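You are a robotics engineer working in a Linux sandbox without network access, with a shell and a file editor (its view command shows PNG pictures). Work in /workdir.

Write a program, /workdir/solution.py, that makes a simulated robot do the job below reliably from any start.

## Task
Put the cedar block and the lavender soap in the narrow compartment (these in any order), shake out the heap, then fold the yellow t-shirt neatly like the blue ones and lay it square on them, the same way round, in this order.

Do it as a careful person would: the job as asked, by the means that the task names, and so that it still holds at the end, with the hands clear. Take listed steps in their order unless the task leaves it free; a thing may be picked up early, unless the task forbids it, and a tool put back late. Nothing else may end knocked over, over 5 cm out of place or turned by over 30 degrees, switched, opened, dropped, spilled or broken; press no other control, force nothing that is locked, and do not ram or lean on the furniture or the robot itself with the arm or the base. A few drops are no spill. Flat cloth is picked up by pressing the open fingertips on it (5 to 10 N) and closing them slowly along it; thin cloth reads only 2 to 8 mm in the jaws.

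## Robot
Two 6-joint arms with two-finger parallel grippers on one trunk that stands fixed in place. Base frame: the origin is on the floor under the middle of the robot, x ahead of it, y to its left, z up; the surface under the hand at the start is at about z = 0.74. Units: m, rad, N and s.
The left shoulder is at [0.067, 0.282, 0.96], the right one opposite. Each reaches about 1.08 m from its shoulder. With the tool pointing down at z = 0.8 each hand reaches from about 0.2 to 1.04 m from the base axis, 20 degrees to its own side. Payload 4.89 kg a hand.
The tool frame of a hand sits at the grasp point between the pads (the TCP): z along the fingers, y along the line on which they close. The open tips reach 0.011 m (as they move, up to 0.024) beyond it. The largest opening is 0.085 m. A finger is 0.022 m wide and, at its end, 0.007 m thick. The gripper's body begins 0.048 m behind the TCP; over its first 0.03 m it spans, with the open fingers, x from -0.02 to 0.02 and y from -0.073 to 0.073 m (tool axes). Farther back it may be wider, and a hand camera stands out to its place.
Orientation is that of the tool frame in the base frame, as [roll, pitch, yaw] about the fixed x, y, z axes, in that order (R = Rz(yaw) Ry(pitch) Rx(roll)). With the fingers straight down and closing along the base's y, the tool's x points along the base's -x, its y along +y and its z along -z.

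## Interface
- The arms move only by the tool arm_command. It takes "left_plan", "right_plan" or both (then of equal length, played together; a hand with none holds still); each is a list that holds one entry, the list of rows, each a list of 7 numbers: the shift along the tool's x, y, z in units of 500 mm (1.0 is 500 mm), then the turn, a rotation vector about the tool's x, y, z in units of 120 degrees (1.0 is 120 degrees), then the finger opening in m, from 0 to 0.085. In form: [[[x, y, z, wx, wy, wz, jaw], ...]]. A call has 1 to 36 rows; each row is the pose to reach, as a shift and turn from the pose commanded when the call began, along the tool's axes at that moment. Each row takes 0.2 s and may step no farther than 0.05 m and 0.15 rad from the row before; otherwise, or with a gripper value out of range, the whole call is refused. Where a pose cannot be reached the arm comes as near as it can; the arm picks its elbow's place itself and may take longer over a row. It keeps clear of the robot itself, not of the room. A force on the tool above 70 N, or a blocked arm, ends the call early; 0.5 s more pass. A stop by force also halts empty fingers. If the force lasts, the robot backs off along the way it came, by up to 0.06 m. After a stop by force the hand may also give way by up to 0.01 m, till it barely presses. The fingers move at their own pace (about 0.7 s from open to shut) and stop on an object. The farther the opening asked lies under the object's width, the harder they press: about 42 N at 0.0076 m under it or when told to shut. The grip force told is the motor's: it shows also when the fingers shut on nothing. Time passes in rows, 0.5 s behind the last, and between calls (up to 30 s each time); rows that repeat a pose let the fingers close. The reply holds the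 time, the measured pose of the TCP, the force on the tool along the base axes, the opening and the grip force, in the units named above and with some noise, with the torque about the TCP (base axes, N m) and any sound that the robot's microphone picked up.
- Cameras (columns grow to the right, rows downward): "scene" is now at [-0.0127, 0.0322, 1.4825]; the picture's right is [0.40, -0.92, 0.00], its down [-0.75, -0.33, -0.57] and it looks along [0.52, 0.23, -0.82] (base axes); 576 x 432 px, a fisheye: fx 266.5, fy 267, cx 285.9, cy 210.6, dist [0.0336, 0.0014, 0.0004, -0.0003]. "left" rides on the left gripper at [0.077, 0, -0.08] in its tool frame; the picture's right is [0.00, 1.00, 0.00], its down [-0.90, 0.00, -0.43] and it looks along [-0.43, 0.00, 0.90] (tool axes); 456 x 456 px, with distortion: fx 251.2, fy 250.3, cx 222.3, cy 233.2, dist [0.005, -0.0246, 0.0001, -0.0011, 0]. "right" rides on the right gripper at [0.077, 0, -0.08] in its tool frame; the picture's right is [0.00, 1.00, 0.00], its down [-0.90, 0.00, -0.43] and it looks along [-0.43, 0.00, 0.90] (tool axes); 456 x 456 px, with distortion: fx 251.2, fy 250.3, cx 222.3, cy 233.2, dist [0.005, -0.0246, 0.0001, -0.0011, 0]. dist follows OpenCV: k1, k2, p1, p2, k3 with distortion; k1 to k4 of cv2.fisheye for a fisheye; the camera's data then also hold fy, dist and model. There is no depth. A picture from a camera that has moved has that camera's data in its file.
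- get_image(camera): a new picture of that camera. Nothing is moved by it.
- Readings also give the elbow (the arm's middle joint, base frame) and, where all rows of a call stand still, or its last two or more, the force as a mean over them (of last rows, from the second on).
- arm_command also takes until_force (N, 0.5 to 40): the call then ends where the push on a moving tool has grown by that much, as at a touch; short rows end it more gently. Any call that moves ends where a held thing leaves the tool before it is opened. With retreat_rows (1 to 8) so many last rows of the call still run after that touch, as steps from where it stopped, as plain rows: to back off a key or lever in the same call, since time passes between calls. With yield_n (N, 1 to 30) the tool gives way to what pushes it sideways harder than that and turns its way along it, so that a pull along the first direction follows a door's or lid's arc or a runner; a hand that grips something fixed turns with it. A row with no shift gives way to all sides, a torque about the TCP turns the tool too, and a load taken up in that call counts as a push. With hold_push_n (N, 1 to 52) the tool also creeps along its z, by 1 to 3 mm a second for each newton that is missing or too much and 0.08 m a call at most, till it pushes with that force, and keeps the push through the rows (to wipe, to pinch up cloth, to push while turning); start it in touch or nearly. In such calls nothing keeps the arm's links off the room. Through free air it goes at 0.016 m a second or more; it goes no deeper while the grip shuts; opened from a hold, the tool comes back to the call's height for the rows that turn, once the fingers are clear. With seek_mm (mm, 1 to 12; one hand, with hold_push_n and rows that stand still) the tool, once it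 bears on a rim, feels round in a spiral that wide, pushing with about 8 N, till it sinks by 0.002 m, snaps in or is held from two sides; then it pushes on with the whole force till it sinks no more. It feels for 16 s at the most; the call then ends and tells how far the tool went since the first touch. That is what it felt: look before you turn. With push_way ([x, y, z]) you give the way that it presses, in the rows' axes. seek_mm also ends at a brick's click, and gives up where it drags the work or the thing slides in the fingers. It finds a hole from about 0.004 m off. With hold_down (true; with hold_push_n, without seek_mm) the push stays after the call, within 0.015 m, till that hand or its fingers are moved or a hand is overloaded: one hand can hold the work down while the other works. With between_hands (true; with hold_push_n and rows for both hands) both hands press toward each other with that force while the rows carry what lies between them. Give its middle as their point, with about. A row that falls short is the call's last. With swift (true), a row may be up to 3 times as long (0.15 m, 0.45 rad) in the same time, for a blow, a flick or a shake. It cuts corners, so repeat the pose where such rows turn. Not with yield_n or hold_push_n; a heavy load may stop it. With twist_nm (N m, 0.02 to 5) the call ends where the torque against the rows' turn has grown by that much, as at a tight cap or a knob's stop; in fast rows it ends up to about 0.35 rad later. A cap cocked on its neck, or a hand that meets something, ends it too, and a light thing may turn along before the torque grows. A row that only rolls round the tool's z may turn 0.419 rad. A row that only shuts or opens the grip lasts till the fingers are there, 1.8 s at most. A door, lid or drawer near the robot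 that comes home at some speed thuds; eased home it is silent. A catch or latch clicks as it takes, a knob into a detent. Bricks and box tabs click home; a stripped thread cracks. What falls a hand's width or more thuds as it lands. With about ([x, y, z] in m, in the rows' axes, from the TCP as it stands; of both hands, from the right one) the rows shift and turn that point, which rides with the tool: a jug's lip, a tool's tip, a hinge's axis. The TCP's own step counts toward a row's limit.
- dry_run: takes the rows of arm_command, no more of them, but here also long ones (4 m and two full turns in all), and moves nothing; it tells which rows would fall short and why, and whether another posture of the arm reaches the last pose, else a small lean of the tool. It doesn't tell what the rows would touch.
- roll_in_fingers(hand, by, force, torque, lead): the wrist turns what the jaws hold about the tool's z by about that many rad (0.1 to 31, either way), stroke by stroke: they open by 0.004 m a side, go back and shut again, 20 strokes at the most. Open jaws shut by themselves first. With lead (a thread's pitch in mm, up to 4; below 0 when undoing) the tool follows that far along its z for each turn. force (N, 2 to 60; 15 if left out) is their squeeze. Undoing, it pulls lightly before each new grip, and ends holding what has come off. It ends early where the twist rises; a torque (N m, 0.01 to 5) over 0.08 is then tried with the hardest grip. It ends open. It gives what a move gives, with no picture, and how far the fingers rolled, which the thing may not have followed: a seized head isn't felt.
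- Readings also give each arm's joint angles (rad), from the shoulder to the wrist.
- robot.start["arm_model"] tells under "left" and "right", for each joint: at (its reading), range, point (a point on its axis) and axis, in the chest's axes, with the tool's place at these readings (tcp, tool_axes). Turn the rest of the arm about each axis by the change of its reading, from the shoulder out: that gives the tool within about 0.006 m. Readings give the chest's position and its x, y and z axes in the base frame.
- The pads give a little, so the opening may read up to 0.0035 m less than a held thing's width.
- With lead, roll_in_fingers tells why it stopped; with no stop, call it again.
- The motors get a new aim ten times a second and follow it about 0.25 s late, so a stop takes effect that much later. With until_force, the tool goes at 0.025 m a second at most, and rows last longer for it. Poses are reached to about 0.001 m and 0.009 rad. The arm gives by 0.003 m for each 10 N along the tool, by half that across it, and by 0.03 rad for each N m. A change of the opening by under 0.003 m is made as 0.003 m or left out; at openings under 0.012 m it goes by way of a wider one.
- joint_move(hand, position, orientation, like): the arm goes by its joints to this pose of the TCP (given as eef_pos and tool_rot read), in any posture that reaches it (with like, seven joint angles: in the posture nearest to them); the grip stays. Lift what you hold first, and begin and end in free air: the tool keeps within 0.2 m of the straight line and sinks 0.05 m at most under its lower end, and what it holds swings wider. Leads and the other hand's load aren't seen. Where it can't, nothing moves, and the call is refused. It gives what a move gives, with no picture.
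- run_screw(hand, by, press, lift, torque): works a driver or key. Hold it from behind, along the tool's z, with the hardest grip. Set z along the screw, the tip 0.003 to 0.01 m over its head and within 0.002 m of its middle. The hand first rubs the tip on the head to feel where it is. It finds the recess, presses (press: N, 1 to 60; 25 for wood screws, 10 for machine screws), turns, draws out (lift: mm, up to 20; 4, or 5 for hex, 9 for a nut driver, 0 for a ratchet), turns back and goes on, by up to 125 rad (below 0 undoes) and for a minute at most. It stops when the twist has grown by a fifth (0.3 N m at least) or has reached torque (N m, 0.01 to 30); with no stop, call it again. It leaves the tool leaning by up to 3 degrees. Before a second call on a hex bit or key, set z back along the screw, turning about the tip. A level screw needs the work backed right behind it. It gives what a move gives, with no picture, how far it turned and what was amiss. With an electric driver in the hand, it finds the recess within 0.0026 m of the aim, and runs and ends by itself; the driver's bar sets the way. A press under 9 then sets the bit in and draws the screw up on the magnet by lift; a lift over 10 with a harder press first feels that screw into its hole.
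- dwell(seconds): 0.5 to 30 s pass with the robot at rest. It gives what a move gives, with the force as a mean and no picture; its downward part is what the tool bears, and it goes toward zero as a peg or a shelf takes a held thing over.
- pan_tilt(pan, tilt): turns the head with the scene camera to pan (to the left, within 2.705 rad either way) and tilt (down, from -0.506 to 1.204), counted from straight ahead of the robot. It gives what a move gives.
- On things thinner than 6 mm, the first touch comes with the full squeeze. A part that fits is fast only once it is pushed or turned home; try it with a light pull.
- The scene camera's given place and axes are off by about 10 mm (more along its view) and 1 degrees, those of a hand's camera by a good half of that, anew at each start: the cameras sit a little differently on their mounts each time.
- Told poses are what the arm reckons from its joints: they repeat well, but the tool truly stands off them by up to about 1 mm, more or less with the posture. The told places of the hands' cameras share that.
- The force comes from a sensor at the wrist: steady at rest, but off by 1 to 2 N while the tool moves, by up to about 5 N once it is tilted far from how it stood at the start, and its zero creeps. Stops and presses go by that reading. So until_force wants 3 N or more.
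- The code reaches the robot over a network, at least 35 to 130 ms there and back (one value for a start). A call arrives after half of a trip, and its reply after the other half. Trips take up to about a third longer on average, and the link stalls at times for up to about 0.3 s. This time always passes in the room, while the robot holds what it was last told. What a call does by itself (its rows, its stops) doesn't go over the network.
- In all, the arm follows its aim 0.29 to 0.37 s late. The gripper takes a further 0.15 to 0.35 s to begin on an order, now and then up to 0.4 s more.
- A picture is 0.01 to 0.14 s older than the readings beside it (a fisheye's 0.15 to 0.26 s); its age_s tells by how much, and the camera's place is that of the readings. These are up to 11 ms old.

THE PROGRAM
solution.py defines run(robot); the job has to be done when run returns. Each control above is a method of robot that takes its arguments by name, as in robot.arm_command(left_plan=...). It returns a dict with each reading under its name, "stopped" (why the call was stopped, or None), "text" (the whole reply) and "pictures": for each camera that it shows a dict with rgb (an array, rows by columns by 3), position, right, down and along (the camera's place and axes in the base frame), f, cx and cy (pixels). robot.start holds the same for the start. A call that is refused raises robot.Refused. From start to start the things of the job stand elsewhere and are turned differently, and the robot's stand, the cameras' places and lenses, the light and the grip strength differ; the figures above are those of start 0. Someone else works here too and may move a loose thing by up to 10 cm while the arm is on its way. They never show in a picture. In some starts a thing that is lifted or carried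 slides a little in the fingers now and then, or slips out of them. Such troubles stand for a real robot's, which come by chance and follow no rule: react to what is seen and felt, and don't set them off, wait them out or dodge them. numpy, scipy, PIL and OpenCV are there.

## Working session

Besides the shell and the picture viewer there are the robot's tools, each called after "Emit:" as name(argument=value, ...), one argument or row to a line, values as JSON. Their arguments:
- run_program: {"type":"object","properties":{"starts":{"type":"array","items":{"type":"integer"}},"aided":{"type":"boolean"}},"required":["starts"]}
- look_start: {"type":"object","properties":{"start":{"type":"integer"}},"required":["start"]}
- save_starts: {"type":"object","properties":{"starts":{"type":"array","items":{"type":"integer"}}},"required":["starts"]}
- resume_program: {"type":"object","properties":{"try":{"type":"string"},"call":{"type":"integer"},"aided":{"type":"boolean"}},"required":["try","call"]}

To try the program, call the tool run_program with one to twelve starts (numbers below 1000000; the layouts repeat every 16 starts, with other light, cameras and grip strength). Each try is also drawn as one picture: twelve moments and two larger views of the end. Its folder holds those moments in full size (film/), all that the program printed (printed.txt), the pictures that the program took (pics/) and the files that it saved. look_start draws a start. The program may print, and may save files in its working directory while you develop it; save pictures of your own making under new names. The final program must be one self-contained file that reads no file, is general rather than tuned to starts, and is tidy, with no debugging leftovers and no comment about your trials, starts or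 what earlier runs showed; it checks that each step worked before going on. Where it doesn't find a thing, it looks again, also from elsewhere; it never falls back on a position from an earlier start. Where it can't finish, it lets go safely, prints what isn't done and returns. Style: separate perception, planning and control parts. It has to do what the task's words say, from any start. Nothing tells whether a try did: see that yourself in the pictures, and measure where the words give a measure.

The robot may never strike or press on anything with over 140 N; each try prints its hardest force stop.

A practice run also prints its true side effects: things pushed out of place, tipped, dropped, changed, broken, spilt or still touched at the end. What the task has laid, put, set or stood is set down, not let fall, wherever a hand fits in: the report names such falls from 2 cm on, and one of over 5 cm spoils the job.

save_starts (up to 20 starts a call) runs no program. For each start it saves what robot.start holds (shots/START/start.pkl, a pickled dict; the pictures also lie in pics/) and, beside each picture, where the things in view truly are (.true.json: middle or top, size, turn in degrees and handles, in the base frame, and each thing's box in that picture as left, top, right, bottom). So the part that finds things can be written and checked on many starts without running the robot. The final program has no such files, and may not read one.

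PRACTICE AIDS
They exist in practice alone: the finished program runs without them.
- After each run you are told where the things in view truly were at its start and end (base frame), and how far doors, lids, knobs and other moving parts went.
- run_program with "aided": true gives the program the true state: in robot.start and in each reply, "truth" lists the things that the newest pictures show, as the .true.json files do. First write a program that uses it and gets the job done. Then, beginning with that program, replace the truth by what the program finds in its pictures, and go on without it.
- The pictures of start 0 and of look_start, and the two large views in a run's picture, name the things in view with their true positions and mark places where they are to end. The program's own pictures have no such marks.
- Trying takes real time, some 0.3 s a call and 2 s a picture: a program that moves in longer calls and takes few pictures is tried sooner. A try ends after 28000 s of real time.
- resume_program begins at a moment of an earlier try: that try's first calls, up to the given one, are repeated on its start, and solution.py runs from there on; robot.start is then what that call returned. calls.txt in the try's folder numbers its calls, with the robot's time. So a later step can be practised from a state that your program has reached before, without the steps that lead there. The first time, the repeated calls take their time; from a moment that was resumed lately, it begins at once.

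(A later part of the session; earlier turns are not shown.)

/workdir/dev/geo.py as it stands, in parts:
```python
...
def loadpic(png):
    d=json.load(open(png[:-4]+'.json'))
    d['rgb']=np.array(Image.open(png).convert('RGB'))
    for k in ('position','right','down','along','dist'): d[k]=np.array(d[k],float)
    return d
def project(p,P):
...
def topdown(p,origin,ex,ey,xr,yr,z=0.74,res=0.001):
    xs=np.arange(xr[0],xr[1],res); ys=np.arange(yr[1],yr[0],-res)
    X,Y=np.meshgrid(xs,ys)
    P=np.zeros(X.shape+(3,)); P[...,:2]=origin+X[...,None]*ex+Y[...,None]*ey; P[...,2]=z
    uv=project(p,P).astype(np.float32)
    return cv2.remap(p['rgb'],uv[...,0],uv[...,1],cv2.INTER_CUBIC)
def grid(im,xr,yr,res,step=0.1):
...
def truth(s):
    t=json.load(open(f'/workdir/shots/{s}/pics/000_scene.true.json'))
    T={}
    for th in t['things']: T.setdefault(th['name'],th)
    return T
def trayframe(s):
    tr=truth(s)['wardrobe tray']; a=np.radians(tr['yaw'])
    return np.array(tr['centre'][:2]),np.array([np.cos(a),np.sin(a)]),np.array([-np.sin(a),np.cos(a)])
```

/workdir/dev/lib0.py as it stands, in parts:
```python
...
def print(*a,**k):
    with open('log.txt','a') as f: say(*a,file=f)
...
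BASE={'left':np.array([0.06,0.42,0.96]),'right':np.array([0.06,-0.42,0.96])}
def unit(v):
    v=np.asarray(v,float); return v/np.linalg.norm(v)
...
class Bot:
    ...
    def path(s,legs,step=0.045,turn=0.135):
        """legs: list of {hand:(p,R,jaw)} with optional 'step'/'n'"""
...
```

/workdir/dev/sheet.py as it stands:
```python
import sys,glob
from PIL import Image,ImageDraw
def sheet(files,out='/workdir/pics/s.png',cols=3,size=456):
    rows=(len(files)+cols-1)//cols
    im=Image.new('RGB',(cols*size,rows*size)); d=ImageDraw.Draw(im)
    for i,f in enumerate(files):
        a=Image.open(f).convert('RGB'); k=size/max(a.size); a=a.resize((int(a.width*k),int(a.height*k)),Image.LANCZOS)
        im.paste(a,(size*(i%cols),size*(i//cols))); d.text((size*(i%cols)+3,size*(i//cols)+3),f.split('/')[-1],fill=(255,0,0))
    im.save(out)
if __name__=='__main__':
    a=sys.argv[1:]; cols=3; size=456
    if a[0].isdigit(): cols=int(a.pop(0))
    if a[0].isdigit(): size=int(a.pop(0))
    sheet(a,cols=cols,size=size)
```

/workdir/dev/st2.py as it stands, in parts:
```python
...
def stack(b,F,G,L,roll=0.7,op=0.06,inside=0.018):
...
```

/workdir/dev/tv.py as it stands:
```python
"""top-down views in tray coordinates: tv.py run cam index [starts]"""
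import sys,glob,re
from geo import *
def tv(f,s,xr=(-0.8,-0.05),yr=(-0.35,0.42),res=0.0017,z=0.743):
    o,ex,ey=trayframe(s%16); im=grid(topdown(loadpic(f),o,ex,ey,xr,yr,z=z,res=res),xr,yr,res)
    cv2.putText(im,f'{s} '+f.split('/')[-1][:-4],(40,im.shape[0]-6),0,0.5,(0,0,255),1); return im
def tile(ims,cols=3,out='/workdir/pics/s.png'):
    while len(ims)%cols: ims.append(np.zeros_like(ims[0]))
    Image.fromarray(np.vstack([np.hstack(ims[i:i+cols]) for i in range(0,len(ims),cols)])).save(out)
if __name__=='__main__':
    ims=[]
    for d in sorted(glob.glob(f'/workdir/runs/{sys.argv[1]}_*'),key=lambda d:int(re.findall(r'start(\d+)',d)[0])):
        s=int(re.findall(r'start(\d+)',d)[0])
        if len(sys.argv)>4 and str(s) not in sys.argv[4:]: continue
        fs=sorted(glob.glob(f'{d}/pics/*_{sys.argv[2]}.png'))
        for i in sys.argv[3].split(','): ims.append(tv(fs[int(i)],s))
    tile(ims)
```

Emit:
run_program(
  starts=[16,17,18,20,21,23,24,26,27,29,30,31],
  aided=true,
)

```text
start 16: the program ran to its end; ended at 110 s after 44 calls; force stops 0; side effects: none; picture: runs/012_start16/film.png
truly, at the start (base frame, m): cedar block middle [0.618, 0.112, 0.75], turned 67.0 degrees; narrow compartment top [0.392, -0.103, 0.745], turned -132.0 degrees; lavender soap middle [0.545, 0.067, 0.75], turned 77.0 degrees; yellow t-shirt middle [0.794, 0.017, 0.772], its own corners (two of the hem, then the upper outer ends) [[0.736, 0.072, 0.741], [0.792, 0.024, 0.741], [0.755, -0.087, 0.741], [0.812, 0.11, 0.741]], the middle of its top edge [0.834, -0.06, 0.745], 21% lying open; folded blue t-shirt middle [0.514, -0.209, 0.776], turned -131.0 degrees; folded blue t-shirt middle [0.52, -0.217, 0.755], turned -132.0 degrees; wardrobe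 tray middle [0.493, -0.192, 0.755], turned -132.0 degrees
truly, at the end (base frame, m): cedar block middle [0.618, 0.112, 0.75], turned 67.0 degrees; narrow compartment top [0.392, -0.103, 0.745], turned -132.0 degrees; lavender soap middle [0.545, 0.067, 0.75], turned 77.0 degrees; yellow t-shirt middle [0.794, 0.017, 0.772], its own corners (two of the hem, then the upper outer ends) [[0.736, 0.072, 0.741], [0.792, 0.024, 0.741], [0.755, -0.087, 0.741], [0.812, 0.11, 0.741]], the middle of its top edge [0.834, -0.06, 0.745], 21% lying open; folded blue t-shirt middle [0.514, -0.209, 0.776], turned -131.0 degrees; folded blue t-shirt middle [0.52, -0.217, 0.755], turned -132.0 degrees; wardrobe tray middle [0.493, -0.192, 0.755], turned -132.0 degrees

start 17: the program ran to its end; ended at 108 s after 44 calls; force stops 0; side effects: none; picture: runs/012_start17/film.png
truly, at the start (base frame, m): cedar block middle [0.611, 0.071, 0.75], turned -70.0 degrees; narrow compartment top [0.366, -0.137, 0.745], turned -136.0 degrees; lavender soap middle [0.49, 0.037, 0.75], turned 25.0 degrees; yellow t-shirt middle [0.725, -0.038, 0.772], its own corners (two of the hem, then the upper outer ends) [[0.666, 0.014, 0.741], [0.723, -0.031, 0.741], [0.69, -0.143, 0.741], [0.74, 0.055, 0.741]], the middle of its top edge [0.768, -0.114, 0.745], 20% lying open; folded blue t-shirt middle [0.479, -0.252, 0.776], turned -136.0 degrees; folded blue t-shirt middle [0.48, -0.262, 0.755], turned -137.0 degrees; wardrobe tray middle [0.459, -0.234, 0.755], turned -136.0 degrees; battery pack middle [0.972, -0.454, 0.807], turned -42.0 degrees
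truly, at the end (base frame, m): cedar block middle [0.611, 0.071, 0.75], turned -70.0 degrees; narrow compartment top [0.366, -0.137, 0.745], turned -136.0 degrees; lavender soap middle [0.49, 0.037, 0.75], turned 25.0 degrees; yellow t-shirt middle [0.725, -0.038, 0.772], its own corners (two of the hem, then the upper outer ends) [[0.666, 0.014, 0.741], [0.723, -0.031, 0.741], [0.69, -0.143, 0.741], [0.74, 0.055, 0.741]], the middle of its top edge [0.768, -0.114, 0.745], 20% lying open; folded blue t-shirt middle [0.479, -0.252, 0.776], turned -136.0 degrees; folded blue t-shirt middle [0.48, -0.262, 0.755], turned -137.0 degrees; wardrobe tray middle [0.459, -0.234, 0.755], turned -136.0 degrees
truly, parts that move: cordless stapler trigger slides from 0 (shut) to 7 (open) mm: -0 at the start, -0 to -0 on the way, -0 at the end

start 18: the program ran to its end; ended at 107 s after 44 calls; force stops 0; side effects: none; picture: runs/012_start18/film.png
truly, at the start (base frame, m): cedar block middle [0.54, 0.027, 0.75], turned 78.0 degrees; narrow compartment top [0.357, -0.138, 0.745], turned -135.0 degrees; lavender soap middle [0.449, 0.035, 0.75], turned -147.0 degrees; yellow t-shirt middle [0.727, -0.077, 0.772], its own corners (two of the hem, then the upper outer ends) [[0.655, -0.044, 0.741], [0.723, -0.07, 0.741], [0.724, -0.187, 0.741], [0.714, 0.017, 0.741]], the middle of its top edge [0.79, -0.136, 0.745], 21% lying open; folded blue t-shirt middle [0.473, -0.251, 0.776], turned -134.0 degrees; folded blue t-shirt middle [0.475, -0.26, 0.755], turned -136.0 degrees; wardrobe tray middle [0.453, -0.233, 0.755], turned -135.0 degrees
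truly, at the end (base frame, m): cedar block middle [0.54, 0.027, 0.75], turned 78.0 degrees; narrow compartment top [0.357, -0.138, 0.745], turned -135.0 degrees; lavender soap middle [0.449, 0.035, 0.75], turned -147.0 degrees; yellow t-shirt middle [0.727, -0.077, 0.772], its own corners (two of the hem, then the upper outer ends) [[0.655, -0.044, 0.741], [0.723, -0.07, 0.741], [0.724, -0.187, 0.741], [0.714, 0.017, 0.741]], the middle of its top edge [0.79, -0.136, 0.745], 21% lying open; folded blue t-shirt middle [0.473, -0.251, 0.776], turned -134.0 degrees; folded blue t-shirt middle [0.475, -0.26, 0.755], turned -136.0 degrees; wardrobe tray middle [0.453, -0.233, 0.755], turned -135.0 degrees

start 20: the program ran to its end; ended at 107 s after 44 calls; force stops 0; side effects: none; picture: runs/012_start20/film.png
truly, at the start (base frame, m): cedar block middle [0.781, 0.162, 0.75], turned -173.0 degrees; narrow compartment top [0.539, -0.03, 0.745], turned -134.0 degrees; lavender soap middle [0.656, 0.116, 0.75], turned -107.0 degrees; yellow t-shirt middle [0.897, 0.095, 0.772], its own corners (two of the hem, then the upper outer ends) [[0.847, 0.157, 0.741], [0.896, 0.103, 0.741], [0.847, -0.003, 0.741], [0.927, 0.185, 0.741]], the middle of its top edge [0.929, 0.014, 0.745], 21% lying open; folded blue t-shirt middle [0.656, -0.142, 0.776], turned -134.0 degrees; folded blue t-shirt middle [0.659, -0.15, 0.755], turned -135.0 degrees; wardrobe tray middle [0.636, -0.124, 0.755], turned -134.0 degrees
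truly, at the end (base frame, m): cedar block middle [0.781, 0.162, 0.75], turned -173.0 degrees; narrow compartment top [0.539, -0.03, 0.745], turned -134.0 degrees; lavender soap middle [0.656, 0.116, 0.75], turned -107.0 degrees; yellow t-shirt middle [0.897, 0.095, 0.772], its own corners (two of the hem, then the upper outer ends) [[0.847, 0.157, 0.741], [0.896, 0.103, 0.741], [0.847, -0.003, 0.741], [0.927, 0.185, 0.741]], the middle of its top edge [0.929, 0.014, 0.745], 21% lying open; folded blue t-shirt middle [0.656, -0.142, 0.776], turned -134.0 degrees; wardrobe tray middle [0.636, -0.124, 0.755], turned -134.0 degrees; folded blue t-shirt middle [0.659, -0.15, 0.755], turned -135.0 degrees

start 21: the program ran to its end; ended at 105 s after 44 calls; force stops 0; side effects: none; picture: runs/012_start21/film.png
truly, at the start (base frame, m): cedar block middle [0.637, 0.164, 0.75], turned 113.0 degrees; narrow compartment top [0.428, -0.067, 0.745], turned -135.0 degrees; lavender soap middle [0.589, 0.05, 0.75], turned -176.0 degrees; yellow t-shirt middle [0.819, 0.003, 0.772], its own corners (two of the hem, then the upper outer ends) [[0.776, 0.07, 0.741], [0.818, 0.011, 0.741], [0.757, -0.088, 0.741], [0.859, 0.089, 0.741]], the middle of its top edge [0.84, -0.081, 0.745], 21% lying open; folded blue t-shirt middle [0.543, -0.18, 0.776], turned -134.0 degrees; folded blue t-shirt middle [0.546, -0.189, 0.755], turned -136.0 degrees; wardrobe tray middle [0.523, -0.163, 0.755], turned -135.0 degrees
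truly, at the end (base frame, m): cedar block middle [0.637, 0.164, 0.75], turned 113.0 degrees; narrow compartment top [0.428, -0.067, 0.745], turned -135.0 degrees; lavender soap middle [0.589, 0.05, 0.75], turned -176.0 degrees; yellow t-shirt middle [0.819, 0.003, 0.772], its own corners (two of the hem, then the upper outer ends) [[0.776, 0.07, 0.741], [0.818, 0.011, 0.741], [0.757, -0.088, 0.741], [0.859, 0.089, 0.741]], the middle of its top edge [0.84, -0.081, 0.745], 21% lying open; folded blue t-shirt middle [0.543, -0.18, 0.776], turned -134.0 degrees; folded blue t-shirt middle [0.546, -0.189, 0.755], turned -136.0 degrees; wardrobe tray middle [0.523, -0.163, 0.755], turned -135.0 degrees

start 23: the program ran to its end; ended at 105 s after 44 calls; force stops 0; side effects: none; picture: runs/012_start23/film.png
truly, at the start (base frame, m): cedar block middle [0.658, 0.112, 0.75], turned -138.0 degrees; narrow compartment top [0.474, -0.116, 0.745], turned -136.0 degrees; lavender soap middle [0.56, 0.048, 0.75], turned 157.0 degrees; yellow t-shirt middle [0.84, -0.05, 0.772], its own corners (two of the hem, then the upper outer ends) [[0.797, 0.016, 0.741], [0.839, -0.043, 0.741], [0.778, -0.142, 0.741], [0.88, 0.035, 0.741]], the middle of its top edge [0.861, -0.134, 0.745], 21% lying open; folded blue t-shirt middle [0.589, -0.23, 0.776], turned -135.0 degrees; folded blue t-shirt middle [0.591, -0.239, 0.755], turned -136.0 degrees; wardrobe tray middle [0.569, -0.212, 0.755], turned -136.0 degrees
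truly, at the end (base frame, m): cedar block middle [0.658, 0.112, 0.75], turned -138.0 degrees; narrow compartment top [0.474, -0.116, 0.745], turned -136.0 degrees; lavender soap middle [0.56, 0.048, 0.75], turned 157.0 degrees; yellow t-shirt middle [0.84, -0.05, 0.772], its own corners (two of the hem, then the upper outer ends) [[0.797, 0.016, 0.741], [0.839, -0.043, 0.741], [0.778, -0.142, 0.741], [0.88, 0.035, 0.741]], the middle of its top edge [0.861, -0.134, 0.745], 21% lying open; folded blue t-shirt middle [0.589, -0.23, 0.776], turned -135.0 degrees; wardrobe tray middle [0.569, -0.212, 0.755], turned -136.0 degrees; folded blue t-shirt middle [0.591, -0.239, 0.755], turned -136.0 degrees

start 24: the program ran to its end; ended at 107 s after 44 calls; force stops 0; side effects: none; picture: runs/012_start24/film.png
truly, at the start (base frame, m): cedar block middle [0.68, 0.297, 0.75], turned 78.0 degrees; narrow compartment top [0.462, 0.085, 0.745], turned -139.0 degrees; lavender soap middle [0.593, 0.217, 0.75], turned 6.0 degrees; yellow t-shirt middle [0.792, 0.139, 0.772], its own corners (two of the hem, then the upper outer ends) [[0.737, 0.197, 0.741], [0.79, 0.146, 0.741], [0.748, 0.038, 0.741], [0.815, 0.231, 0.741]], the middle of its top edge [0.828, 0.06, 0.745], 21% lying open; folded blue t-shirt middle [0.569, -0.036, 0.776], turned -138.0 degrees; folded blue t-shirt middle [0.569, -0.046, 0.755], turned -139.0 degrees; wardrobe tray middle [0.55, -0.017, 0.755], turned -139.0 degrees
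truly, at the end (base frame, m): cedar block middle [0.68, 0.297, 0.75], turned 78.0 degrees; narrow compartment top [0.462, 0.085, 0.745], turned -139.0 degrees; lavender soap middle [0.593, 0.217, 0.75], turned 6.0 degrees; yellow t-shirt middle [0.792, 0.139, 0.772], its own corners (two of the hem, then the upper outer ends) [[0.737, 0.197, 0.741], [0.79, 0.146, 0.741], [0.748, 0.038, 0.741], [0.815, 0.231, 0.741]], the middle of its top edge [0.828, 0.06, 0.745], 21% lying open; folded blue t-shirt middle [0.569, -0.036, 0.776], turned -138.0 degrees; wardrobe tray middle [0.55, -0.017, 0.755], turned -139.0 degrees; folded blue t-shirt middle [0.569, -0.046, 0.755], turned -139.0 degrees

start 26: the program ran to its end; ended at 106 s after 44 calls; force stops 0; side effects: none; picture: runs/012_start26/film.png
truly, at the start (base frame, m): cedar block middle [0.574, 0.211, 0.75], turned -140.0 degrees; narrow compartment top [0.392, -0.032, 0.745], turned -135.0 degrees; lavender soap middle [0.521, 0.105, 0.75], turned -100.0 degrees; yellow t-shirt middle [0.773, 0.071, 0.772], its own corners (two of the hem, then the upper outer ends) [[0.74, 0.143, 0.741], [0.774, 0.079, 0.741], [0.7, -0.011, 0.741], [0.825, 0.151, 0.741]], the middle of its top edge [0.783, -0.015, 0.745], 21% lying open; folded blue t-shirt middle [0.508, -0.145, 0.776], turned -134.0 degrees; folded blue t-shirt middle [0.51, -0.153, 0.755], turned -136.0 degrees; wardrobe tray middle [0.488, -0.127, 0.755], turned -135.0 degrees
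truly, at the end (base frame, m): cedar block middle [0.574, 0.211, 0.75], turned -140.0 degrees; narrow compartment top [0.392, -0.032, 0.745], turned -135.0 degrees; lavender soap middle [0.521, 0.105, 0.75], turned -100.0 degrees; yellow t-shirt middle [0.773, 0.071, 0.772], its own corners (two of the hem, then the upper outer ends) [[0.74, 0.143, 0.741], [0.774, 0.079, 0.741], [0.7, -0.011, 0.741], [0.825, 0.151, 0.741]], the middle of its top edge [0.783, -0.015, 0.745], 21% lying open; folded blue t-shirt middle [0.508, -0.145, 0.776], turned -134.0 degrees; folded blue t-shirt middle [0.51, -0.153, 0.755], turned -136.0 degrees; wardrobe tray middle [0.488, -0.127, 0.755], turned -135.0 degrees

start 27: the program ran to its end; ended at 104 s after 44 calls; force stops 0; side effects: none; picture: runs/012_start27/film.png
truly, at the start (base frame, m): cedar block middle [0.633, 0.161, 0.75], turned 73.0 degrees; narrow compartment top [0.448, -0.049, 0.745], turned -140.0 degrees; lavender soap middle [0.608, 0.076, 0.75], turned 124.0 degrees; yellow t-shirt middle [0.838, 0.004, 0.772], its own corners (two of the hem, then the upper outer ends) [[0.762, 0.027, 0.741], [0.833, 0.009, 0.741], [0.849, -0.106, 0.741], [0.813, 0.095, 0.741]], the middle of its top edge [0.908, -0.047, 0.745], 20% lying open; folded blue t-shirt middle [0.553, -0.172, 0.776], turned -139.0 degrees; folded blue t-shirt middle [0.552, -0.183, 0.755], turned -141.0 degrees; wardrobe tray middle [0.535, -0.153, 0.755], turned -140.0 degrees
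truly, at the end (base frame, m): cedar block middle [0.633, 0.161, 0.75], turned 73.0 degrees; narrow compartment top [0.448, -0.049, 0.745], turned -140.0 degrees; lavender soap middle [0.608, 0.076, 0.75], turned 124.0 degrees; yellow t-shirt middle [0.838, 0.004, 0.772], its own corners (two of the hem, then the upper outer ends) [[0.762, 0.027, 0.741], [0.833, 0.009, 0.741], [0.849, -0.106, 0.741], [0.813, 0.095, 0.741]], the middle of its top edge [0.908, -0.047, 0.745], 20% lying open; folded blue t-shirt middle [0.553, -0.172, 0.776], turned -139.0 degrees; folded blue t-shirt middle [0.552, -0.183, 0.755], turned -141.0 degrees; wardrobe tray middle [0.535, -0.153, 0.755], turned -140.0 degrees

start 29: the program ran to its end; ended at 104 s after 44 calls; force stops 0; side effects: none; picture: runs/012_start29/film.png
truly, at the start (base frame, m): cedar block middle [0.709, 0.156, 0.75], turned 170.0 degrees; narrow compartment top [0.534, -0.032, 0.745], turned -135.0 degrees; lavender soap middle [0.656, 0.097, 0.75], turned 45.0 degrees; yellow t-shirt middle [0.91, 0.015, 0.772], its own corners (two of the hem, then the upper outer ends) [[0.865, 0.08, 0.741], [0.91, 0.023, 0.741], [0.852, -0.079, 0.741], [0.948, 0.102, 0.741]], the middle of its top edge [0.935, -0.068, 0.745], 21% lying open; folded blue t-shirt middle [0.649, -0.145, 0.776], turned -134.0 degrees; wardrobe tray middle [0.629, -0.127, 0.755], turned -135.0 degrees; folded blue t-shirt middle [0.652, -0.153, 0.755], turned -136.0 degrees
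truly, at the end (base frame, m): cedar block middle [0.709, 0.156, 0.75], turned 170.0 degrees; narrow compartment top [0.534, -0.032, 0.745], turned -135.0 degrees; lavender soap middle [0.656, 0.097, 0.75], turned 45.0 degrees; yellow t-shirt middle [0.91, 0.015, 0.772], its own corners (two of the hem, then the upper outer ends) [[0.865, 0.08, 0.741], [0.91, 0.023, 0.741], [0.852, -0.079, 0.741], [0.948, 0.102, 0.741]], the middle of its top edge [0.935, -0.068, 0.745], 21% lying open; folded blue t-shirt middle [0.649, -0.145, 0.776], turned -134.0 degrees; wardrobe tray middle [0.629, -0.127, 0.755], turned -135.0 degrees; folded blue t-shirt middle [0.652, -0.153, 0.755], turned -136.0 degrees

start 30: the program ran to its end; ended at 108 s after 44 calls; force stops 0; side effects: none; picture: runs/012_start30/film.png
truly, at the start (base frame, m): cedar block middle [0.652, 0.177, 0.75], turned -144.0 degrees; narrow compartment top [0.4, -0.03, 0.745], turned -134.0 degrees; lavender soap middle [0.513, 0.152, 0.75], turned 46.0 degrees; yellow t-shirt middle [0.756, 0.035, 0.772], its own corners (two of the hem, then the upper outer ends) [[0.723, 0.108, 0.741], [0.757, 0.043, 0.741], [0.681, -0.046, 0.741], [0.808, 0.114, 0.741]], the middle of its top edge [0.765, -0.051, 0.745], 21% lying open; folded blue t-shirt middle [0.518, -0.14, 0.776], turned -133.0 degrees; folded blue t-shirt middle [0.522, -0.149, 0.755], turned -135.0 degrees; wardrobe tray middle [0.497, -0.123, 0.755], turned -134.0 degrees
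truly, at the end (base frame, m): cedar block middle [0.652, 0.177, 0.75], turned -144.0 degrees; narrow compartment top [0.4, -0.03, 0.745], turned -134.0 degrees; lavender soap middle [0.513, 0.152, 0.75], turned 46.0 degrees; yellow t-shirt middle [0.756, 0.035, 0.772], its own corners (two of the hem, then the upper outer ends) [[0.723, 0.108, 0.741], [0.757, 0.043, 0.741], [0.681, -0.046, 0.741], [0.808, 0.114, 0.741]], the middle of its top edge [0.765, -0.051, 0.745], 21% lying open; folded blue t-shirt middle [0.518, -0.14, 0.776], turned -133.0 degrees; folded blue t-shirt middle [0.522, -0.149, 0.755], turned -135.0 degrees; wardrobe tray middle [0.497, -0.123, 0.755], turned -134.0 degrees

start 31: the program ran to its end; ended at 103 s after 44 calls; force stops 0; side effects: none; picture: runs/012_start31/film.png
truly, at the start (base frame, m): cedar block middle [0.596, 0.191, 0.75], turned -5.0 degrees; narrow compartment top [0.397, -0.018, 0.745], turned -135.0 degrees; lavender soap middle [0.531, 0.117, 0.75], turned 136.0 degrees; yellow t-shirt middle [0.79, 0.094, 0.772], its own corners (two of the hem, then the upper outer ends) [[0.738, 0.154, 0.741], [0.788, 0.101, 0.741], [0.742, -0.006, 0.741], [0.817, 0.184, 0.741]], the middle of its top edge [0.823, 0.014, 0.745], 21% lying open; folded blue t-shirt middle [0.513, -0.13, 0.776], turned -134.0 degrees; folded blue t-shirt middle [0.516, -0.138, 0.755], turned -135.0 degrees; wardrobe tray middle [0.493, -0.112, 0.755], turned -135.0 degrees
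truly, at the end (base frame, m): cedar block middle [0.596, 0.191, 0.75], turned -5.0 degrees; narrow compartment top [0.397, -0.018, 0.745], turned -135.0 degrees; lavender soap middle [0.531, 0.117, 0.75], turned 136.0 degrees; yellow t-shirt middle [0.79, 0.094, 0.772], its own corners (two of the hem, then the upper outer ends) [[0.738, 0.154, 0.741], [0.788, 0.101, 0.741], [0.742, -0.006, 0.741], [0.817, 0.184, 0.741]], the middle of its top edge [0.823, 0.014, 0.745], 21% lying open; folded blue t-shirt middle [0.513, -0.13, 0.776], turned -134.0 degrees; folded blue t-shirt middle [0.516, -0.138, 0.755], turned -135.0 degrees; wardrobe tray middle [0.493, -0.112, 0.755], turned -135.0 degrees
```

```bash
cd /workdir/dev; python sheet.py 4 330 ../runs/012_start29/pics/0[0-9][1-9]_left.png ../runs/012_start29/pics/010_left.png  2>/dev/null || ls ../runs/012_start29/pics; ls ../runs/012_start29/pics | grep left.png; python sheet.py 4 330 $(ls ../runs/012_start29/pics/*_left.png | tail -8) $(ls ../runs/012_start31/pics/*_left.png | tail -8)
```

```text
000_left.json
000_left.png
000_right.json
000_right.png
000_scene.json
000_scene.png
004_left.json
004_left.png
006_left.json
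006_left.png
009_left.json
009_left.png
011_left.json
011_left.png
014_left.json
014_left.png
016_left.json
016_left.png
018_left.json
018_left.png
021_left.json
021_left.png
000_left.png
004_left.png
006_left.png
009_left.png
011_left.png
014_left.png
016_left.png
018_left.png
021_left.png
```

View /workdir/pics/s.png

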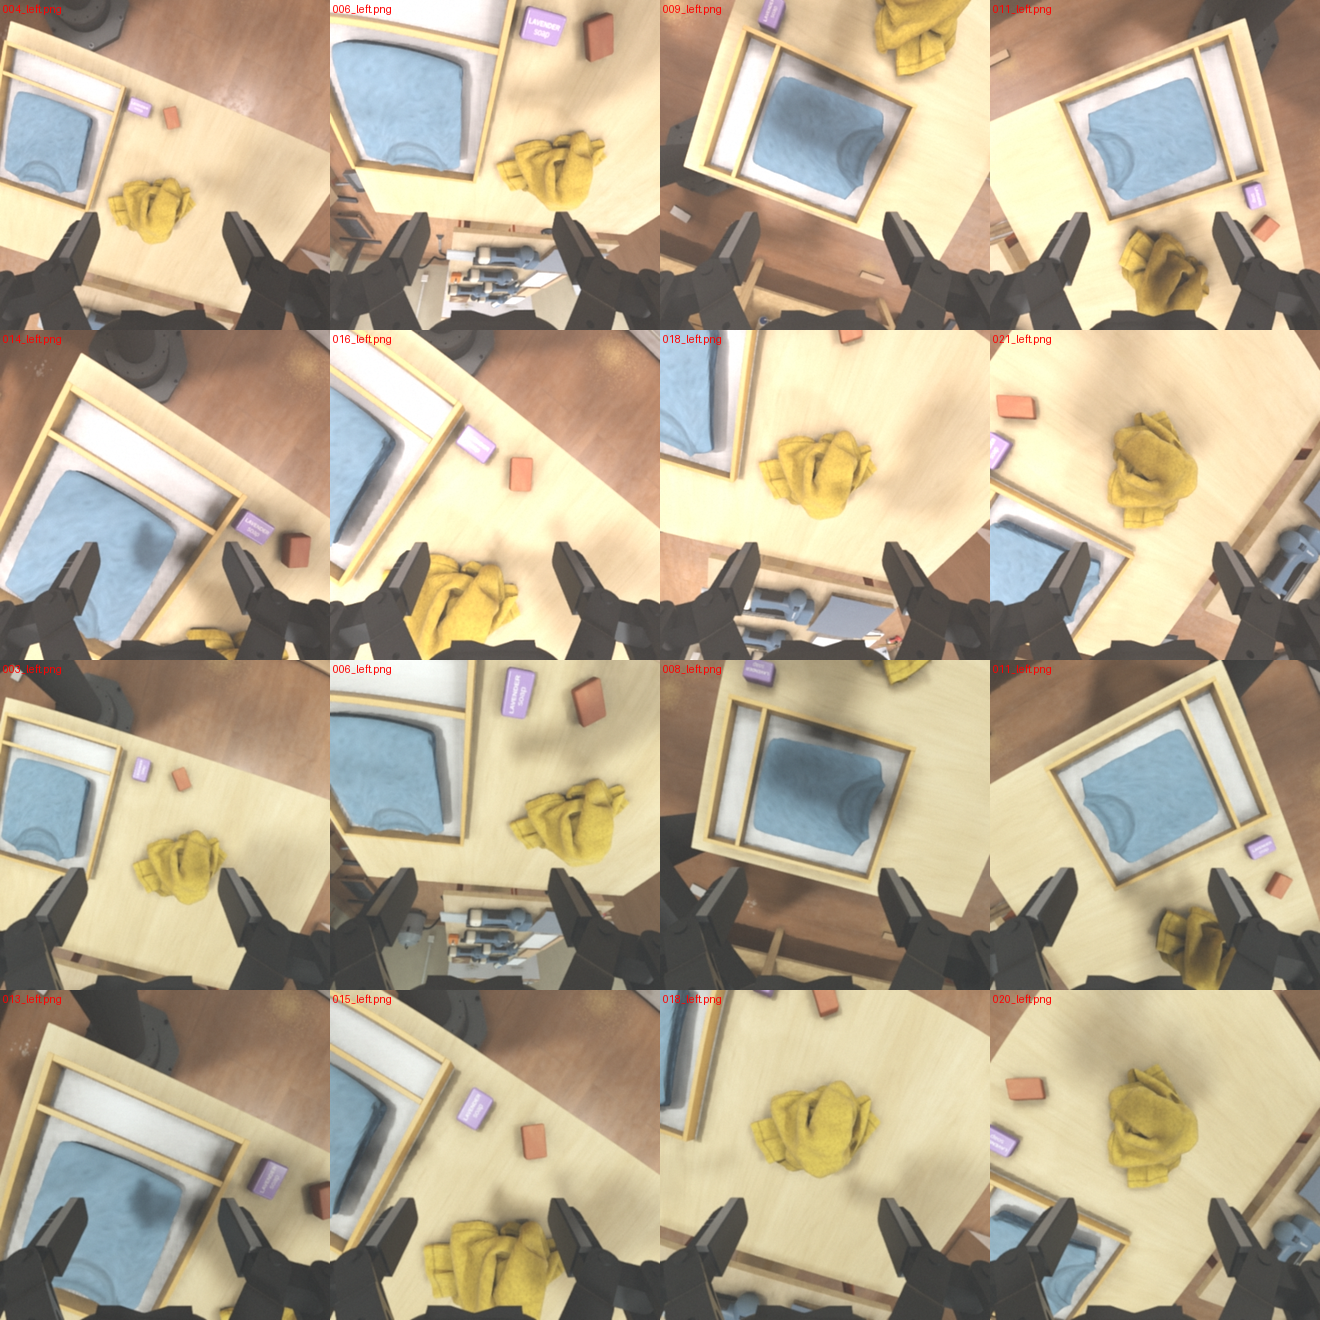

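```bash
cd /workdir/dev; cat > cal.py <<'E'
import sys,glob,time,itertools
from geo import *
from scipy.optimize import least_squares
from scipy.spatial.transform import Rotation as Rot
np.set_printoptions(precision=2,suppress=True,linewidth=160)
def axes(p): return np.stack([p['right'],p['down'],p['along']],1)
def features(p):
    g=cv2.createCLAHE(3.0,(6,6)).apply(cv2.cvtColor(p['rgb'],cv2.COLOR_RGB2GRAY))
    kp,des=cv2.SIFT_create(1500,contrastThreshold=0.015,enable_precise_upscale=True).detectAndCompute(g,None)
    K=np.array([[p['f'],0,p['cx']],[0,p['fy'],p['cy']],[0,0,1]])
    xy=cv2.undistortPoints(np.array([k.pt for k in kp]).reshape(-1,1,2),K,np.array(p['dist'])).reshape(-1,2)
    r=np.c_[xy,np.ones(len(xy))]; return r/np.linalg.norm(r,axis=1)[:,None],des
def calibrate(P):
    F=[features(p) for p in P]; M=[]
    for i,j in itertools.combinations(range(len(P)),2):
        for a,b in cv2.BFMatcher().knnMatch(F[i][1],F[j][1],k=2):
            if a.distance<0.78*b.distance: M.append((i,j,*F[i][0][a.queryIdx],*F[j][0][a.trainIdx]))
    M=np.array(M); A=np.array([axes(p) for p in P]); C=np.array([p['position'] for p in P])
    def meet(x,M):
        i,j=M[:,0].astype(int),M[:,1].astype(int); B=A@Rot.from_rotvec(x[3:]).as_matrix(); O=C+A@x[:3]
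        u=np.einsum('nij,nj->ni',B[i],M[:,2:5]); v=np.einsum('nij,nj->ni',B[j],M[:,5:8]); n=np.cross(u,v); s=np.linalg.norm(n,axis=1); d=O[j]-O[i]
        t=np.einsum('ni,ni->n',np.cross(d,v),n)/s**2; w=np.einsum('ni,ni->n',np.cross(d,u),n)/s**2
        return np.einsum('ni,ni->n',d,n)/s/np.hypot(t,w),O[i]+u*t[:,None],np.minimum(t,w)
    x=np.zeros(6); prior=np.r_[[0.004]*3,[0.007]*3]
    for gate in (0.04,0.012,0.005):
        e,X,t=meet(x,M); k=(abs(e)<gate)&(t>0.15)&(t<2)
        x=least_squares(lambda x:np.r_[meet(x,M[k])[0]/0.002,x/prior],x,loss='soft_l1',x_scale=prior).x
    e,X,t=meet(x,M[k]); return x,k.sum(),np.std(e),X
def fixed(p,x):
    A=axes(p); B=A@Rot.from_rotvec(x[3:]).as_matrix()
    return {**p,'position':p['position']+A@x[:3],'right':B[:,0],'down':B[:,1],'along':B[:,2]}
if __name__=='__main__':
    for d in sorted(glob.glob('/workdir/runs/012_*')):
        P=[loadpic(f) for f in sorted(glob.glob(d+'/pics/*_left.png'))]; t=time.time()
        x,n,sd,X=calibrate(P); z=X[:,2]; 
        print(d[-2:],x*1000,n,'%.2f'%(sd*251),'table %.4f'%np.median(z[(z>0.73)&(z<0.748)]),'floor %.3f'%np.median(z[abs(z)<0.1]),'t %.1f'%(time.time()-t))
        for sub in ([0,1,3,4],[0,1,2,3,4,7]):
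            y,n,sd,X=calibrate([P[i] for i in sub]); print('   ',(y-x)*1000,n)
E
python cal.py
```

```text
16 [ 2.28  1.2  -2.38 -2.74 18.88  2.12] 819 0.36 table 0.7410 floor -0.001 t 1.5
    [ 0.93  0.51 -0.13  0.26 -0.97  0.88] 151
    [ 0.52  0.29 -0.32  0.06 -0.46  0.17] 271
17 [ -0.31 -12.64   2.27   6.75  -2.04   2.67] 840 0.40 table 0.7402 floor 0.008 t 1.4
    [-0.87  0.64 -1.81  1.26  2.15 -1.42] 170
    [-0.5   0.18  0.18  0.52  1.28 -0.02] 325
18 [ 2.49 -0.65 -0.32 -8.3  -1.37 -0.14] 337 0.46 table 0.7438 floor 0.014 t 1.4
    [-1.59  4.46 -6.92  9.98  5.39 -3.65] 73
    [ 1.31  4.98 -1.44  7.56  0.54  1.86] 129
20 [-1.4   1.16  2.66  7.05  8.34  1.32] 764 0.35 table 0.7392 floor 0.003 t 1.2
    [ 1.73  1.39 -2.15  0.78 -4.01 -1.29] 84
    [ 0.72  0.49  0.14  1.12 -1.38 -0.81] 269
21 [-2.01 -0.29 -0.19 -6.81 -2.21 -5.48] 751 0.42 table 0.7406 floor 0.010 t 1.3
    [-0.44  0.09  1.22  0.55  1.08  0.62] 106
    [-0.11  0.28 -0.09  0.54  1.16 -0.35] 242
23 [-1.52 -6.54  0.68 -5.47  6.84 -6.07] 853 0.39 table 0.7390 floor 0.000 t 1.6
    [ 0.28  0.89 -0.23  1.95 -0.54 -1.02] 117
    [ 0.29  0.31 -0.1   0.62 -0.41 -0.75] 326
24 [-3.35  1.22 -2.06 -1.68  0.69 -0.36] 804 0.37 table 0.7408 floor 0.004 t 1.4
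    [ 0.17  0.39  0.46  0.73 -0.85  0.21] 106
    [-0.1  -0.02  0.01 -0.33  0.1  -0.  ] 368
26 [-2.22 -0.27 -3.05  6.16  5.05 -5.97] 563 0.43 table 0.7407 floor 0.003 t 1.3
    [ 1.02  0.59 -3.28  0.32 -3.29 -2.51] 75
    [-0.57 -0.85  0.95 -1.35  1.03 -0.68] 209
27 [-1.81  3.23 -0.52 -5.89 -4.8   4.15] 569 0.39 table 0.7425 floor 0.003 t 1.2
    [-0.31  0.73 -1.6   1.7   1.   -2.65] 77
    [ 0.36  1.03  0.14  2.   -1.03 -0.91] 176
29 [-0.89 -6.35 -9.42  1.67  7.47 -2.04] 696 0.40 table 0.7408 floor 0.007 t 1.1
    [ 1.43  1.97  9.39  2.81 -1.13  5.11] 50
    [ 0.06  0.16  0.23  0.19 -0.3  -0.31] 304
30 [ 1.19  0.57  2.41 12.31 -1.29 -2.82] 473 0.39 table 0.7407 floor 0.003 t 1.4
    [ 1.04  0.36  0.18  1.26 -2.68 -2.28] 95
    [ 0.29  0.73 -0.23  1.35 -0.37 -1.22] 213
31 [ 5.24 -0.67 -2.74  5.29  1.58 -4.38] 605 0.40 table 0.7414 floor -0.003 t 1.3
    [-0.9  -1.39 -3.04 -2.63  0.9  -2.56] 100
    [ 0.4  -0.35  0.8  -0.53 -0.73 -0.38] 242
```

```bash
cd /workdir/dev; cat > /tmp/c.py <<'E'
import sys,glob,json,re; sys.path.insert(0,'/workdir/dev')
import numpy as np
from scipy.spatial.transform import Rotation as Rot
import lib0
from lib0 import BASE,unit
np.set_printoptions(precision=3,suppress=True,linewidth=170)
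D=[]
for f in glob.glob('/workdir/runs/012_*/log.txt'):
    for l in open(f):
        if l.startswith('CLR'):
            j=json.loads(l[4:l.index('}')+1]); D.append(j); rest=l[l.index('}')+1:]
            if len(D)<4: print(rest[:400])
def chain(h,p,R):
    z=R[:,2]; w=np.asarray(p)-0.242*z-BASE[h]; side=1 if h=='left' else -1
    psi=np.arctan2(w[1],w[0])+side*np.arcsin(min(1,0.134/np.hypot(w[0],w[1])))
    n=np.array([-np.sin(psi),np.cos(psi),0]); e=unit(np.cross(z,n)); W=w+BASE[h]
    return W,W-0.1*e,W-0.1*e+side*0.134*n
def seg(a,b,n=8): return a+np.linspace(0,1,n)[:,None]*(b-a)
def parts(h,j):
    p=np.array(j[h+'_eef_pos']); R=Rot.from_euler('xyz',j[h+'_tool_rot']).as_matrix(); W,W2,W1=chain(h,p,R)
    T=lambda *v:p+R@v
    return {'tip':seg(T(0,0,0.02),T(0,0,-0.04)),'kn':seg(T(0,-0.04,-0.06),T(0,0.04,-0.06)),'body':seg(T(0,0,-0.08),T(0,0,-0.15)),'cam':T(0.077,0,-0.08)[None],'w3':seg(T(0,0,-0.15),W),'w2':seg(W,W2),'w1':seg(W2,W1),'fore':seg(W1,np.array(j[h+'_elbow']))}
rows=[]
for j in D:
    A,B=parts('left',j),parts('right',j)
    d={(a,b):np.linalg.norm(A[a][:,None]-B[b][None],axis=2).min() for a in A for b in B}
    rows.append(d)
keys=list(rows[0]); X=np.array([[r[k] for k in keys] for r in rows])
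print(len(D),'tcp dist',np.percentile([np.linalg.norm(np.subtract(j['left_eef_pos'],j['right_eef_pos'])) for j in D],[0,10,50,90,100]))
for i,k in enumerate(keys):
    if X[:,i].min()<0.13: print(k,np.sort(X[:,i])[[0,2,5,10,20,40]])
print(max(np.linalg.norm(j['right_wrist_force']) for j in D))
import pickle; pickle.dump((keys,X),open('/tmp/clr.pkl','wb'))
E
python /tmp/c.py
```

```text
 None ['right hand out of reach, approached as far as the arm can: row 11 (row 11: the arm would meet the other arm; short by 0.004 m and 0.0 rad)']

 None ['right hand out of reach, approached as far as the arm can: row 15 (row 15: the arm would meet the other arm; short by 0.01 m and 0.0 rad)']

 None ['right hand out of reach, approached as far as the arm can: row 17 (row 17: the arm would meet the other arm; short by 0.004 m and 0.0 rad)']

108 tcp dist [0.047 0.048 0.118 0.199 0.204]
('tip', 'tip') [0.038 0.038 0.039 0.04  0.058 0.085]
('tip', 'kn') [0.052 0.053 0.053 0.054 0.056 0.073]
('tip', 'body') [0.08  0.08  0.08  0.081 0.089 0.115]
('tip', 'cam') [0.069 0.07  0.07  0.071 0.136 0.144]
('kn', 'tip') [0.055 0.056 0.056 0.057 0.066 0.078]
('kn', 'kn') [0.03  0.03  0.031 0.031 0.044 0.063]
('kn', 'body') [0.049 0.049 0.049 0.049 0.071 0.081]
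('kn', 'cam') [0.032 0.032 0.033 0.033 0.092 0.111]
('kn', 'w3') [0.093 0.093 0.094 0.095 0.118 0.12 ]
('body', 'tip') [0.082 0.083 0.083 0.083 0.085 0.099]
('body', 'kn') [0.057 0.058 0.058 0.06  0.062 0.071]
('body', 'body') [0.079 0.08  0.081 0.081 0.081 0.096]
('body', 'cam') [0.048 0.048 0.048 0.049 0.127 0.141]
('body', 'w3') [0.087 0.087 0.087 0.088 0.097 0.098]
('body', 'w2') [0.118 0.119 0.119 0.12  0.122 0.138]
('cam', 'tip') [0.08  0.081 0.081 0.081 0.116 0.149]
('cam', 'kn') [0.068 0.068 0.069 0.069 0.074 0.131]
('cam', 'body') [0.072 0.072 0.072 0.073 0.105 0.155]
('cam', 'cam') [0.084 0.085 0.086 0.087 0.11  0.146]
('cam', 'w3') [0.102 0.102 0.103 0.104 0.121 0.179]
('w3', 'kn') [0.098 0.099 0.099 0.1   0.107 0.111]
('w3', 'body') [0.087 0.088 0.088 0.089 0.095 0.101]
('w3', 'cam') [0.075 0.076 0.076 0.077 0.141 0.16 ]
('w3', 'w3') [0.082 0.083 0.083 0.084 0.085 0.088]
('w3', 'w2') [0.082 0.083 0.083 0.084 0.085 0.088]
('w2', 'body') [0.126 0.127 0.127 0.128 0.129 0.137]
('w2', 'w3') [0.082 0.083 0.083 0.084 0.085 0.089]
('w2', 'w2') [0.082 0.083 0.083 0.084 0.085 0.089]
('w1', 'w3') [0.115 0.117 0.118 0.12  0.135 0.149]
('w1', 'w2') [0.115 0.117 0.118 0.12  0.135 0.146]
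40.36793281801782
```

```bash
cd /workdir/dev; cat > /tmp/a.py <<'E'
import sys,glob; sys.path.insert(0,'/workdir/dev')
from geo import *
from cal import *
import pickle
np.set_printoptions(precision=2,suppress=True,linewidth=200)
CAL={}
for d in sorted(glob.glob('/workdir/runs/012_*')):
    s=int(d[-2:]); T=truth(s%16); o,ex,ey=trayframe(s%16)
    P=[loadpic(f) for f in sorted(glob.glob(d+'/pics/*_left.png'))]; x=calibrate(P)[0]; CAL[s]=x; P=[fixed(p,x) for p in P]
    F=lambda x,y,z:np.r_[o+x*ex+y*ey,z]
    def col(p,q,r=0.006):
        Q=np.array(q)+np.random.uniform(-r,r,(60,3))*[1,1,0]; uv=np.clip(project(p,Q).round().astype(int),0,455); c=np.median(p['rgb'][uv[:,1],uv[:,0]],0); return c
    out=[]
    for i in (1,6):
        p=P[i]; t=col(p,F(-0.42,-0.12,0.74),0.03)
        row=[]
        for n,q,r in (('yel',np.add(T['yellow t-shirt']['centre'],[0,0,0.03]),0.03),('blu',F(-0.06,-0.03,0.787),0.02),('wht',F(-0.07,-0.135,0.745),0.01),('rim',F(-0.131,-0.05,0.77),0.001),('ced',np.add(T['cedar block']['centre'],[0,0,0.01]),0.008),('soap',np.add(T['lavender soap']['centre'],[0,0,0.01]),0.012),('flr',F(-0.3,-0.3,0.74),0.02)):
            c=col(p,q,r); row.append('%s %.2f %.2f %.2f'%(n,c[0]/c[1],c[2]/c[1],c[1]/t[1]))
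        print(s,t,'%.2f %.2f'%(t[0]/t[1],t[2]/t[1]),' | '.join(row))
pickle.dump(CAL,open('/tmp/cal.pkl','wb'))
E
python /tmp/a.py
```

```text
16 [250. 227. 187.] 1.10 0.82 yel 1.21 0.50 0.79 | blu 0.88 1.08 0.78 | wht 1.04 0.97 1.06 | rim 1.16 0.74 0.96 | ced 1.46 0.77 0.69 | soap 1.15 1.16 0.85 | flr 1.31 0.77 0.63
16 [237. 211. 170.] 1.12 0.81 yel 1.22 0.57 0.61 | blu 0.88 1.08 0.78 | wht 1.04 0.97 1.11 | rim 1.16 0.71 1.00 | ced 1.45 0.77 0.75 | soap 1.16 1.19 0.88 | flr 1.32 0.76 0.65
17 [211. 195. 160.] 1.08 0.82 yel 1.17 0.51 0.82 | blu 0.84 1.11 0.81 | wht 1.01 1.00 1.10 | rim 1.12 0.77 1.01 | ced 1.43 0.78 0.69 | soap 1.14 1.22 0.85 | flr 1.28 0.80 0.61
17 [205.5 188.  155. ] 1.09 0.82 yel 1.17 0.51 0.88 | blu 0.85 1.10 0.81 | wht 1.01 0.99 1.14 | rim 1.14 0.72 1.04 | ced 1.44 0.79 0.72 | soap 1.13 1.22 0.90 | flr 1.29 0.81 0.63
18 [236.  218.5 180.5] 1.08 0.83 yel 1.15 0.50 0.90 | blu 0.85 1.10 0.84 | wht 1.02 0.99 1.15 | rim 1.12 0.78 1.03 | ced 1.43 0.79 0.72 | soap 1.14 1.19 0.88 | flr 1.29 0.80 0.61
18 [205.  185.  148.5] 1.11 0.80 yel 1.15 0.50 0.99 | blu 0.86 1.10 0.92 | wht 1.02 0.99 1.30 | rim 1.13 0.75 1.15 | ced 1.42 0.78 0.82 | soap 1.11 1.15 1.06 | flr 1.31 0.79 0.67
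20 [250. 227. 184.] 1.10 0.81 yel 1.17 0.49 0.84 | blu 0.87 1.06 0.83 | wht 1.00 0.98 1.12 | rim 1.11 0.75 1.02 | ced 1.44 0.75 0.71 | soap 1.11 1.10 0.97 | flr 1.27 0.80 0.67
20 [227.5 201.5 158.5] 1.13 0.79 yel 1.18 0.48 0.92 | blu 0.87 1.06 0.96 | wht 1.00 1.00 1.27 | rim 1.09 0.73 1.17 | ced 1.44 0.75 0.83 | soap 1.09 1.10 1.14 | flr 1.32 0.79 0.66
21 [234. 226. 195.] 1.04 0.86 yel 1.11 0.53 0.83 | blu 0.80 1.15 0.76 | wht 0.97 1.02 1.05 | rim 1.07 0.80 0.96 | ced 1.36 0.81 0.69 | soap 1.05 1.20 0.88 | flr 1.22 0.84 0.61
21 [212.  202.5 172. ] 1.05 0.85 yel 1.12 0.55 0.82 | blu 0.81 1.15 0.78 | wht 0.97 1.01 1.13 | rim 1.08 0.76 1.01 | ced 1.35 0.81 0.77 | soap 1.06 1.21 0.97 | flr 1.23 0.84 0.64
23 [222. 210. 170.] 1.06 0.81 yel 1.13 0.50 0.86 | blu 0.81 1.09 0.81 | wht 0.99 0.97 1.14 | rim 1.11 0.73 0.99 | ced 1.37 0.77 0.70 | soap 1.08 1.15 0.91 | flr 1.20 0.81 0.68
23 [215.5 200.  161.5] 1.08 0.81 yel 1.14 0.51 0.98 | blu 0.82 1.09 0.91 | wht 1.00 0.98 1.27 | rim 1.11 0.70 1.15 | ced 1.38 0.78 0.82 | soap 1.09 1.19 1.01 | flr 1.24 0.81 0.65
24 [229. 207. 163.] 1.11 0.79 yel 1.16 0.49 0.91 | blu 0.87 1.08 0.82 | wht 1.03 0.97 1.13 | rim 1.12 0.77 1.02 | ced 1.45 0.76 0.71 | soap 1.12 1.14 0.93 | flr 1.30 0.81 0.56
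24 [68.  61.5 54. ] 1.11 0.88 yel 1.17 0.48 2.75 | blu 0.87 1.08 2.46 | wht 1.02 0.97 3.43 | rim 1.14 0.73 3.11 | ced 1.46 0.75 2.18 | soap 1.11 1.12 2.93 | flr 1.32 0.78 1.74
26 [234.5 216.5 182. ] 1.08 0.84 yel 1.16 0.50 0.80 | blu 0.84 1.11 0.78 | wht 1.03 1.00 1.07 | rim 1.15 0.75 0.94 | ced 1.41 0.79 0.70 | soap 1.10 1.17 0.90 | flr 1.26 0.81 0.65
26 [194.5 178.  145.5] 1.09 0.82 yel 1.17 0.50 0.84 | blu 0.84 1.11 0.79 | wht 1.02 0.99 1.16 | rim 1.15 0.73 1.03 | ced 1.42 0.79 0.76 | soap 1.10 1.16 0.99 | flr 1.28 0.79 0.65
27 [234. 225. 193.] 1.04 0.86 yel 1.10 0.50 0.84 | blu 0.82 1.12 0.71 | wht 0.98 1.01 0.97 | rim 1.08 0.80 0.89 | ced 1.35 0.80 0.70 | soap 1.07 1.19 0.84 | flr 1.20 0.84 0.68
27 [226.5 211.5 173.5] 1.07 0.82 yel 1.11 0.51 0.91 | blu 0.82 1.13 0.70 | wht 0.98 1.00 1.05 | rim 1.08 0.78 0.96 | ced 1.35 0.80 0.80 | soap 1.07 1.19 0.94 | flr 1.24 0.82 0.71
29 [252. 226. 186.] 1.12 0.82 yel 1.20 0.51 0.86 | blu 0.86 1.11 0.83 | wht 1.00 1.00 1.13 | rim 1.14 0.74 0.99 | ced 1.47 0.79 0.70 | soap 1.12 1.14 0.97 | flr 1.27 0.84 0.67
29 [247.  217.5 178. ] 1.14 0.82 yel 1.18 0.52 0.98 | blu 0.87 1.11 0.96 | wht 1.00 1.00 1.17 | rim 1.02 0.72 1.15 | ced 1.46 0.80 0.80 | soap 1.03 1.03 1.14 | flr 1.32 0.81 0.64
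30 [199. 183. 150.] 1.09 0.82 yel 1.16 0.52 0.83 | blu 0.83 1.12 0.79 | wht 1.02 0.99 1.13 | rim 1.15 0.76 0.99 | ced 1.43 0.80 0.68 | soap 1.10 1.18 0.92 | flr 1.27 0.81 0.62
30 [159.5 146.  120. ] 1.09 0.82 yel 1.17 0.51 0.90 | blu 0.83 1.11 0.86 | wht 1.02 0.99 1.25 | rim 1.16 0.72 1.08 | ced 1.46 0.79 0.73 | soap 1.11 1.21 0.98 | flr 1.28 0.81 0.64
31 [237. 223. 179.] 1.06 0.80 yel 1.14 0.51 0.78 | blu 0.82 1.09 0.81 | wht 0.98 0.98 1.13 | rim 1.08 0.77 1.01 | ced 1.40 0.77 0.70 | soap 1.06 1.12 0.97 | flr 1.24 0.79 0.63
31 [201. 186. 147.] 1.08 0.79 yel 1.12 0.50 0.99 | blu 0.83 1.08 0.90 | wht 0.99 0.98 1.28 | rim 1.10 0.71 1.14 | ced 1.40 0.78 0.80 | soap 1.07 1.14 1.11 | flr 1.26 0.80 0.66
```

```bash
cd /workdir/dev; cat > /tmp/a.py <<'E'
import sys,glob; sys.path.insert(0,'/workdir/dev')
from geo import *
from cal import *
from tv import tile
import pickle
CAL=pickle.load(open('/tmp/cal.pkl','rb')); ims=[]
for s in (16,18,20,27,29,26):
    d=f'/workdir/runs/012_start{s}'; y=truth(s%16)['yellow t-shirt']
    p=fixed(loadpic(sorted(glob.glob(d+'/pics/*_left.png'))[7]),CAL[s])
    sr,sl=np.array(y['own_corners'][2]),np.array(y['own_corners'][3]); ex=(sr-sl)[:2]; ex/=np.linalg.norm(ex); ey=np.array([-ex[1],ex[0]]); o=(sr+sl)[:2]/2
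    xr=(-0.15,0.15); yr=(-0.13,0.13); res=0.0007
    im=grid(topdown(p,o,ex,ey,xr,yr,z=0.746,res=res),xr,yr,res,0.05)
    for q,c in ((sl+np.r_[-ex*0.006,0],(0,0,255)),(sr+np.r_[-ex[1]*0.012,ex[0]*0.012,0],(0,0,255)),(sl,(255,0,0)),(sr,(255,0,0))):
        cv2.circle(im,(int(((q[:2]-o)@ex-xr[0])/res),int((yr[1]-(q[:2]-o)@ey)/res)),3,c,-1)
    print(s,np.degrees(np.arctan2(ex[1],ex[0])),(p['position'][:2]-o)@ex,(p['position'][:2]-o)@ey)
    ims.append(im)
tile(ims,3)
E
python /tmp/a.py
```

```text
16 -106.21529326972414 -0.02589822572209547 -0.06741539094119904
18 -87.19362974821176 -0.05981858907947256 -0.05343531002528913
20 -113.05130091647304 -0.001485412905294758 -0.11059273083226534
27 -79.84573341979973 -0.07194130316770138 -0.0769386608273148
29 -117.94088618074164 -8.567804354750679e-05 -0.15373506042856872
26 -127.65395516518004 0.005977162517533772 -0.040641872888868495
```

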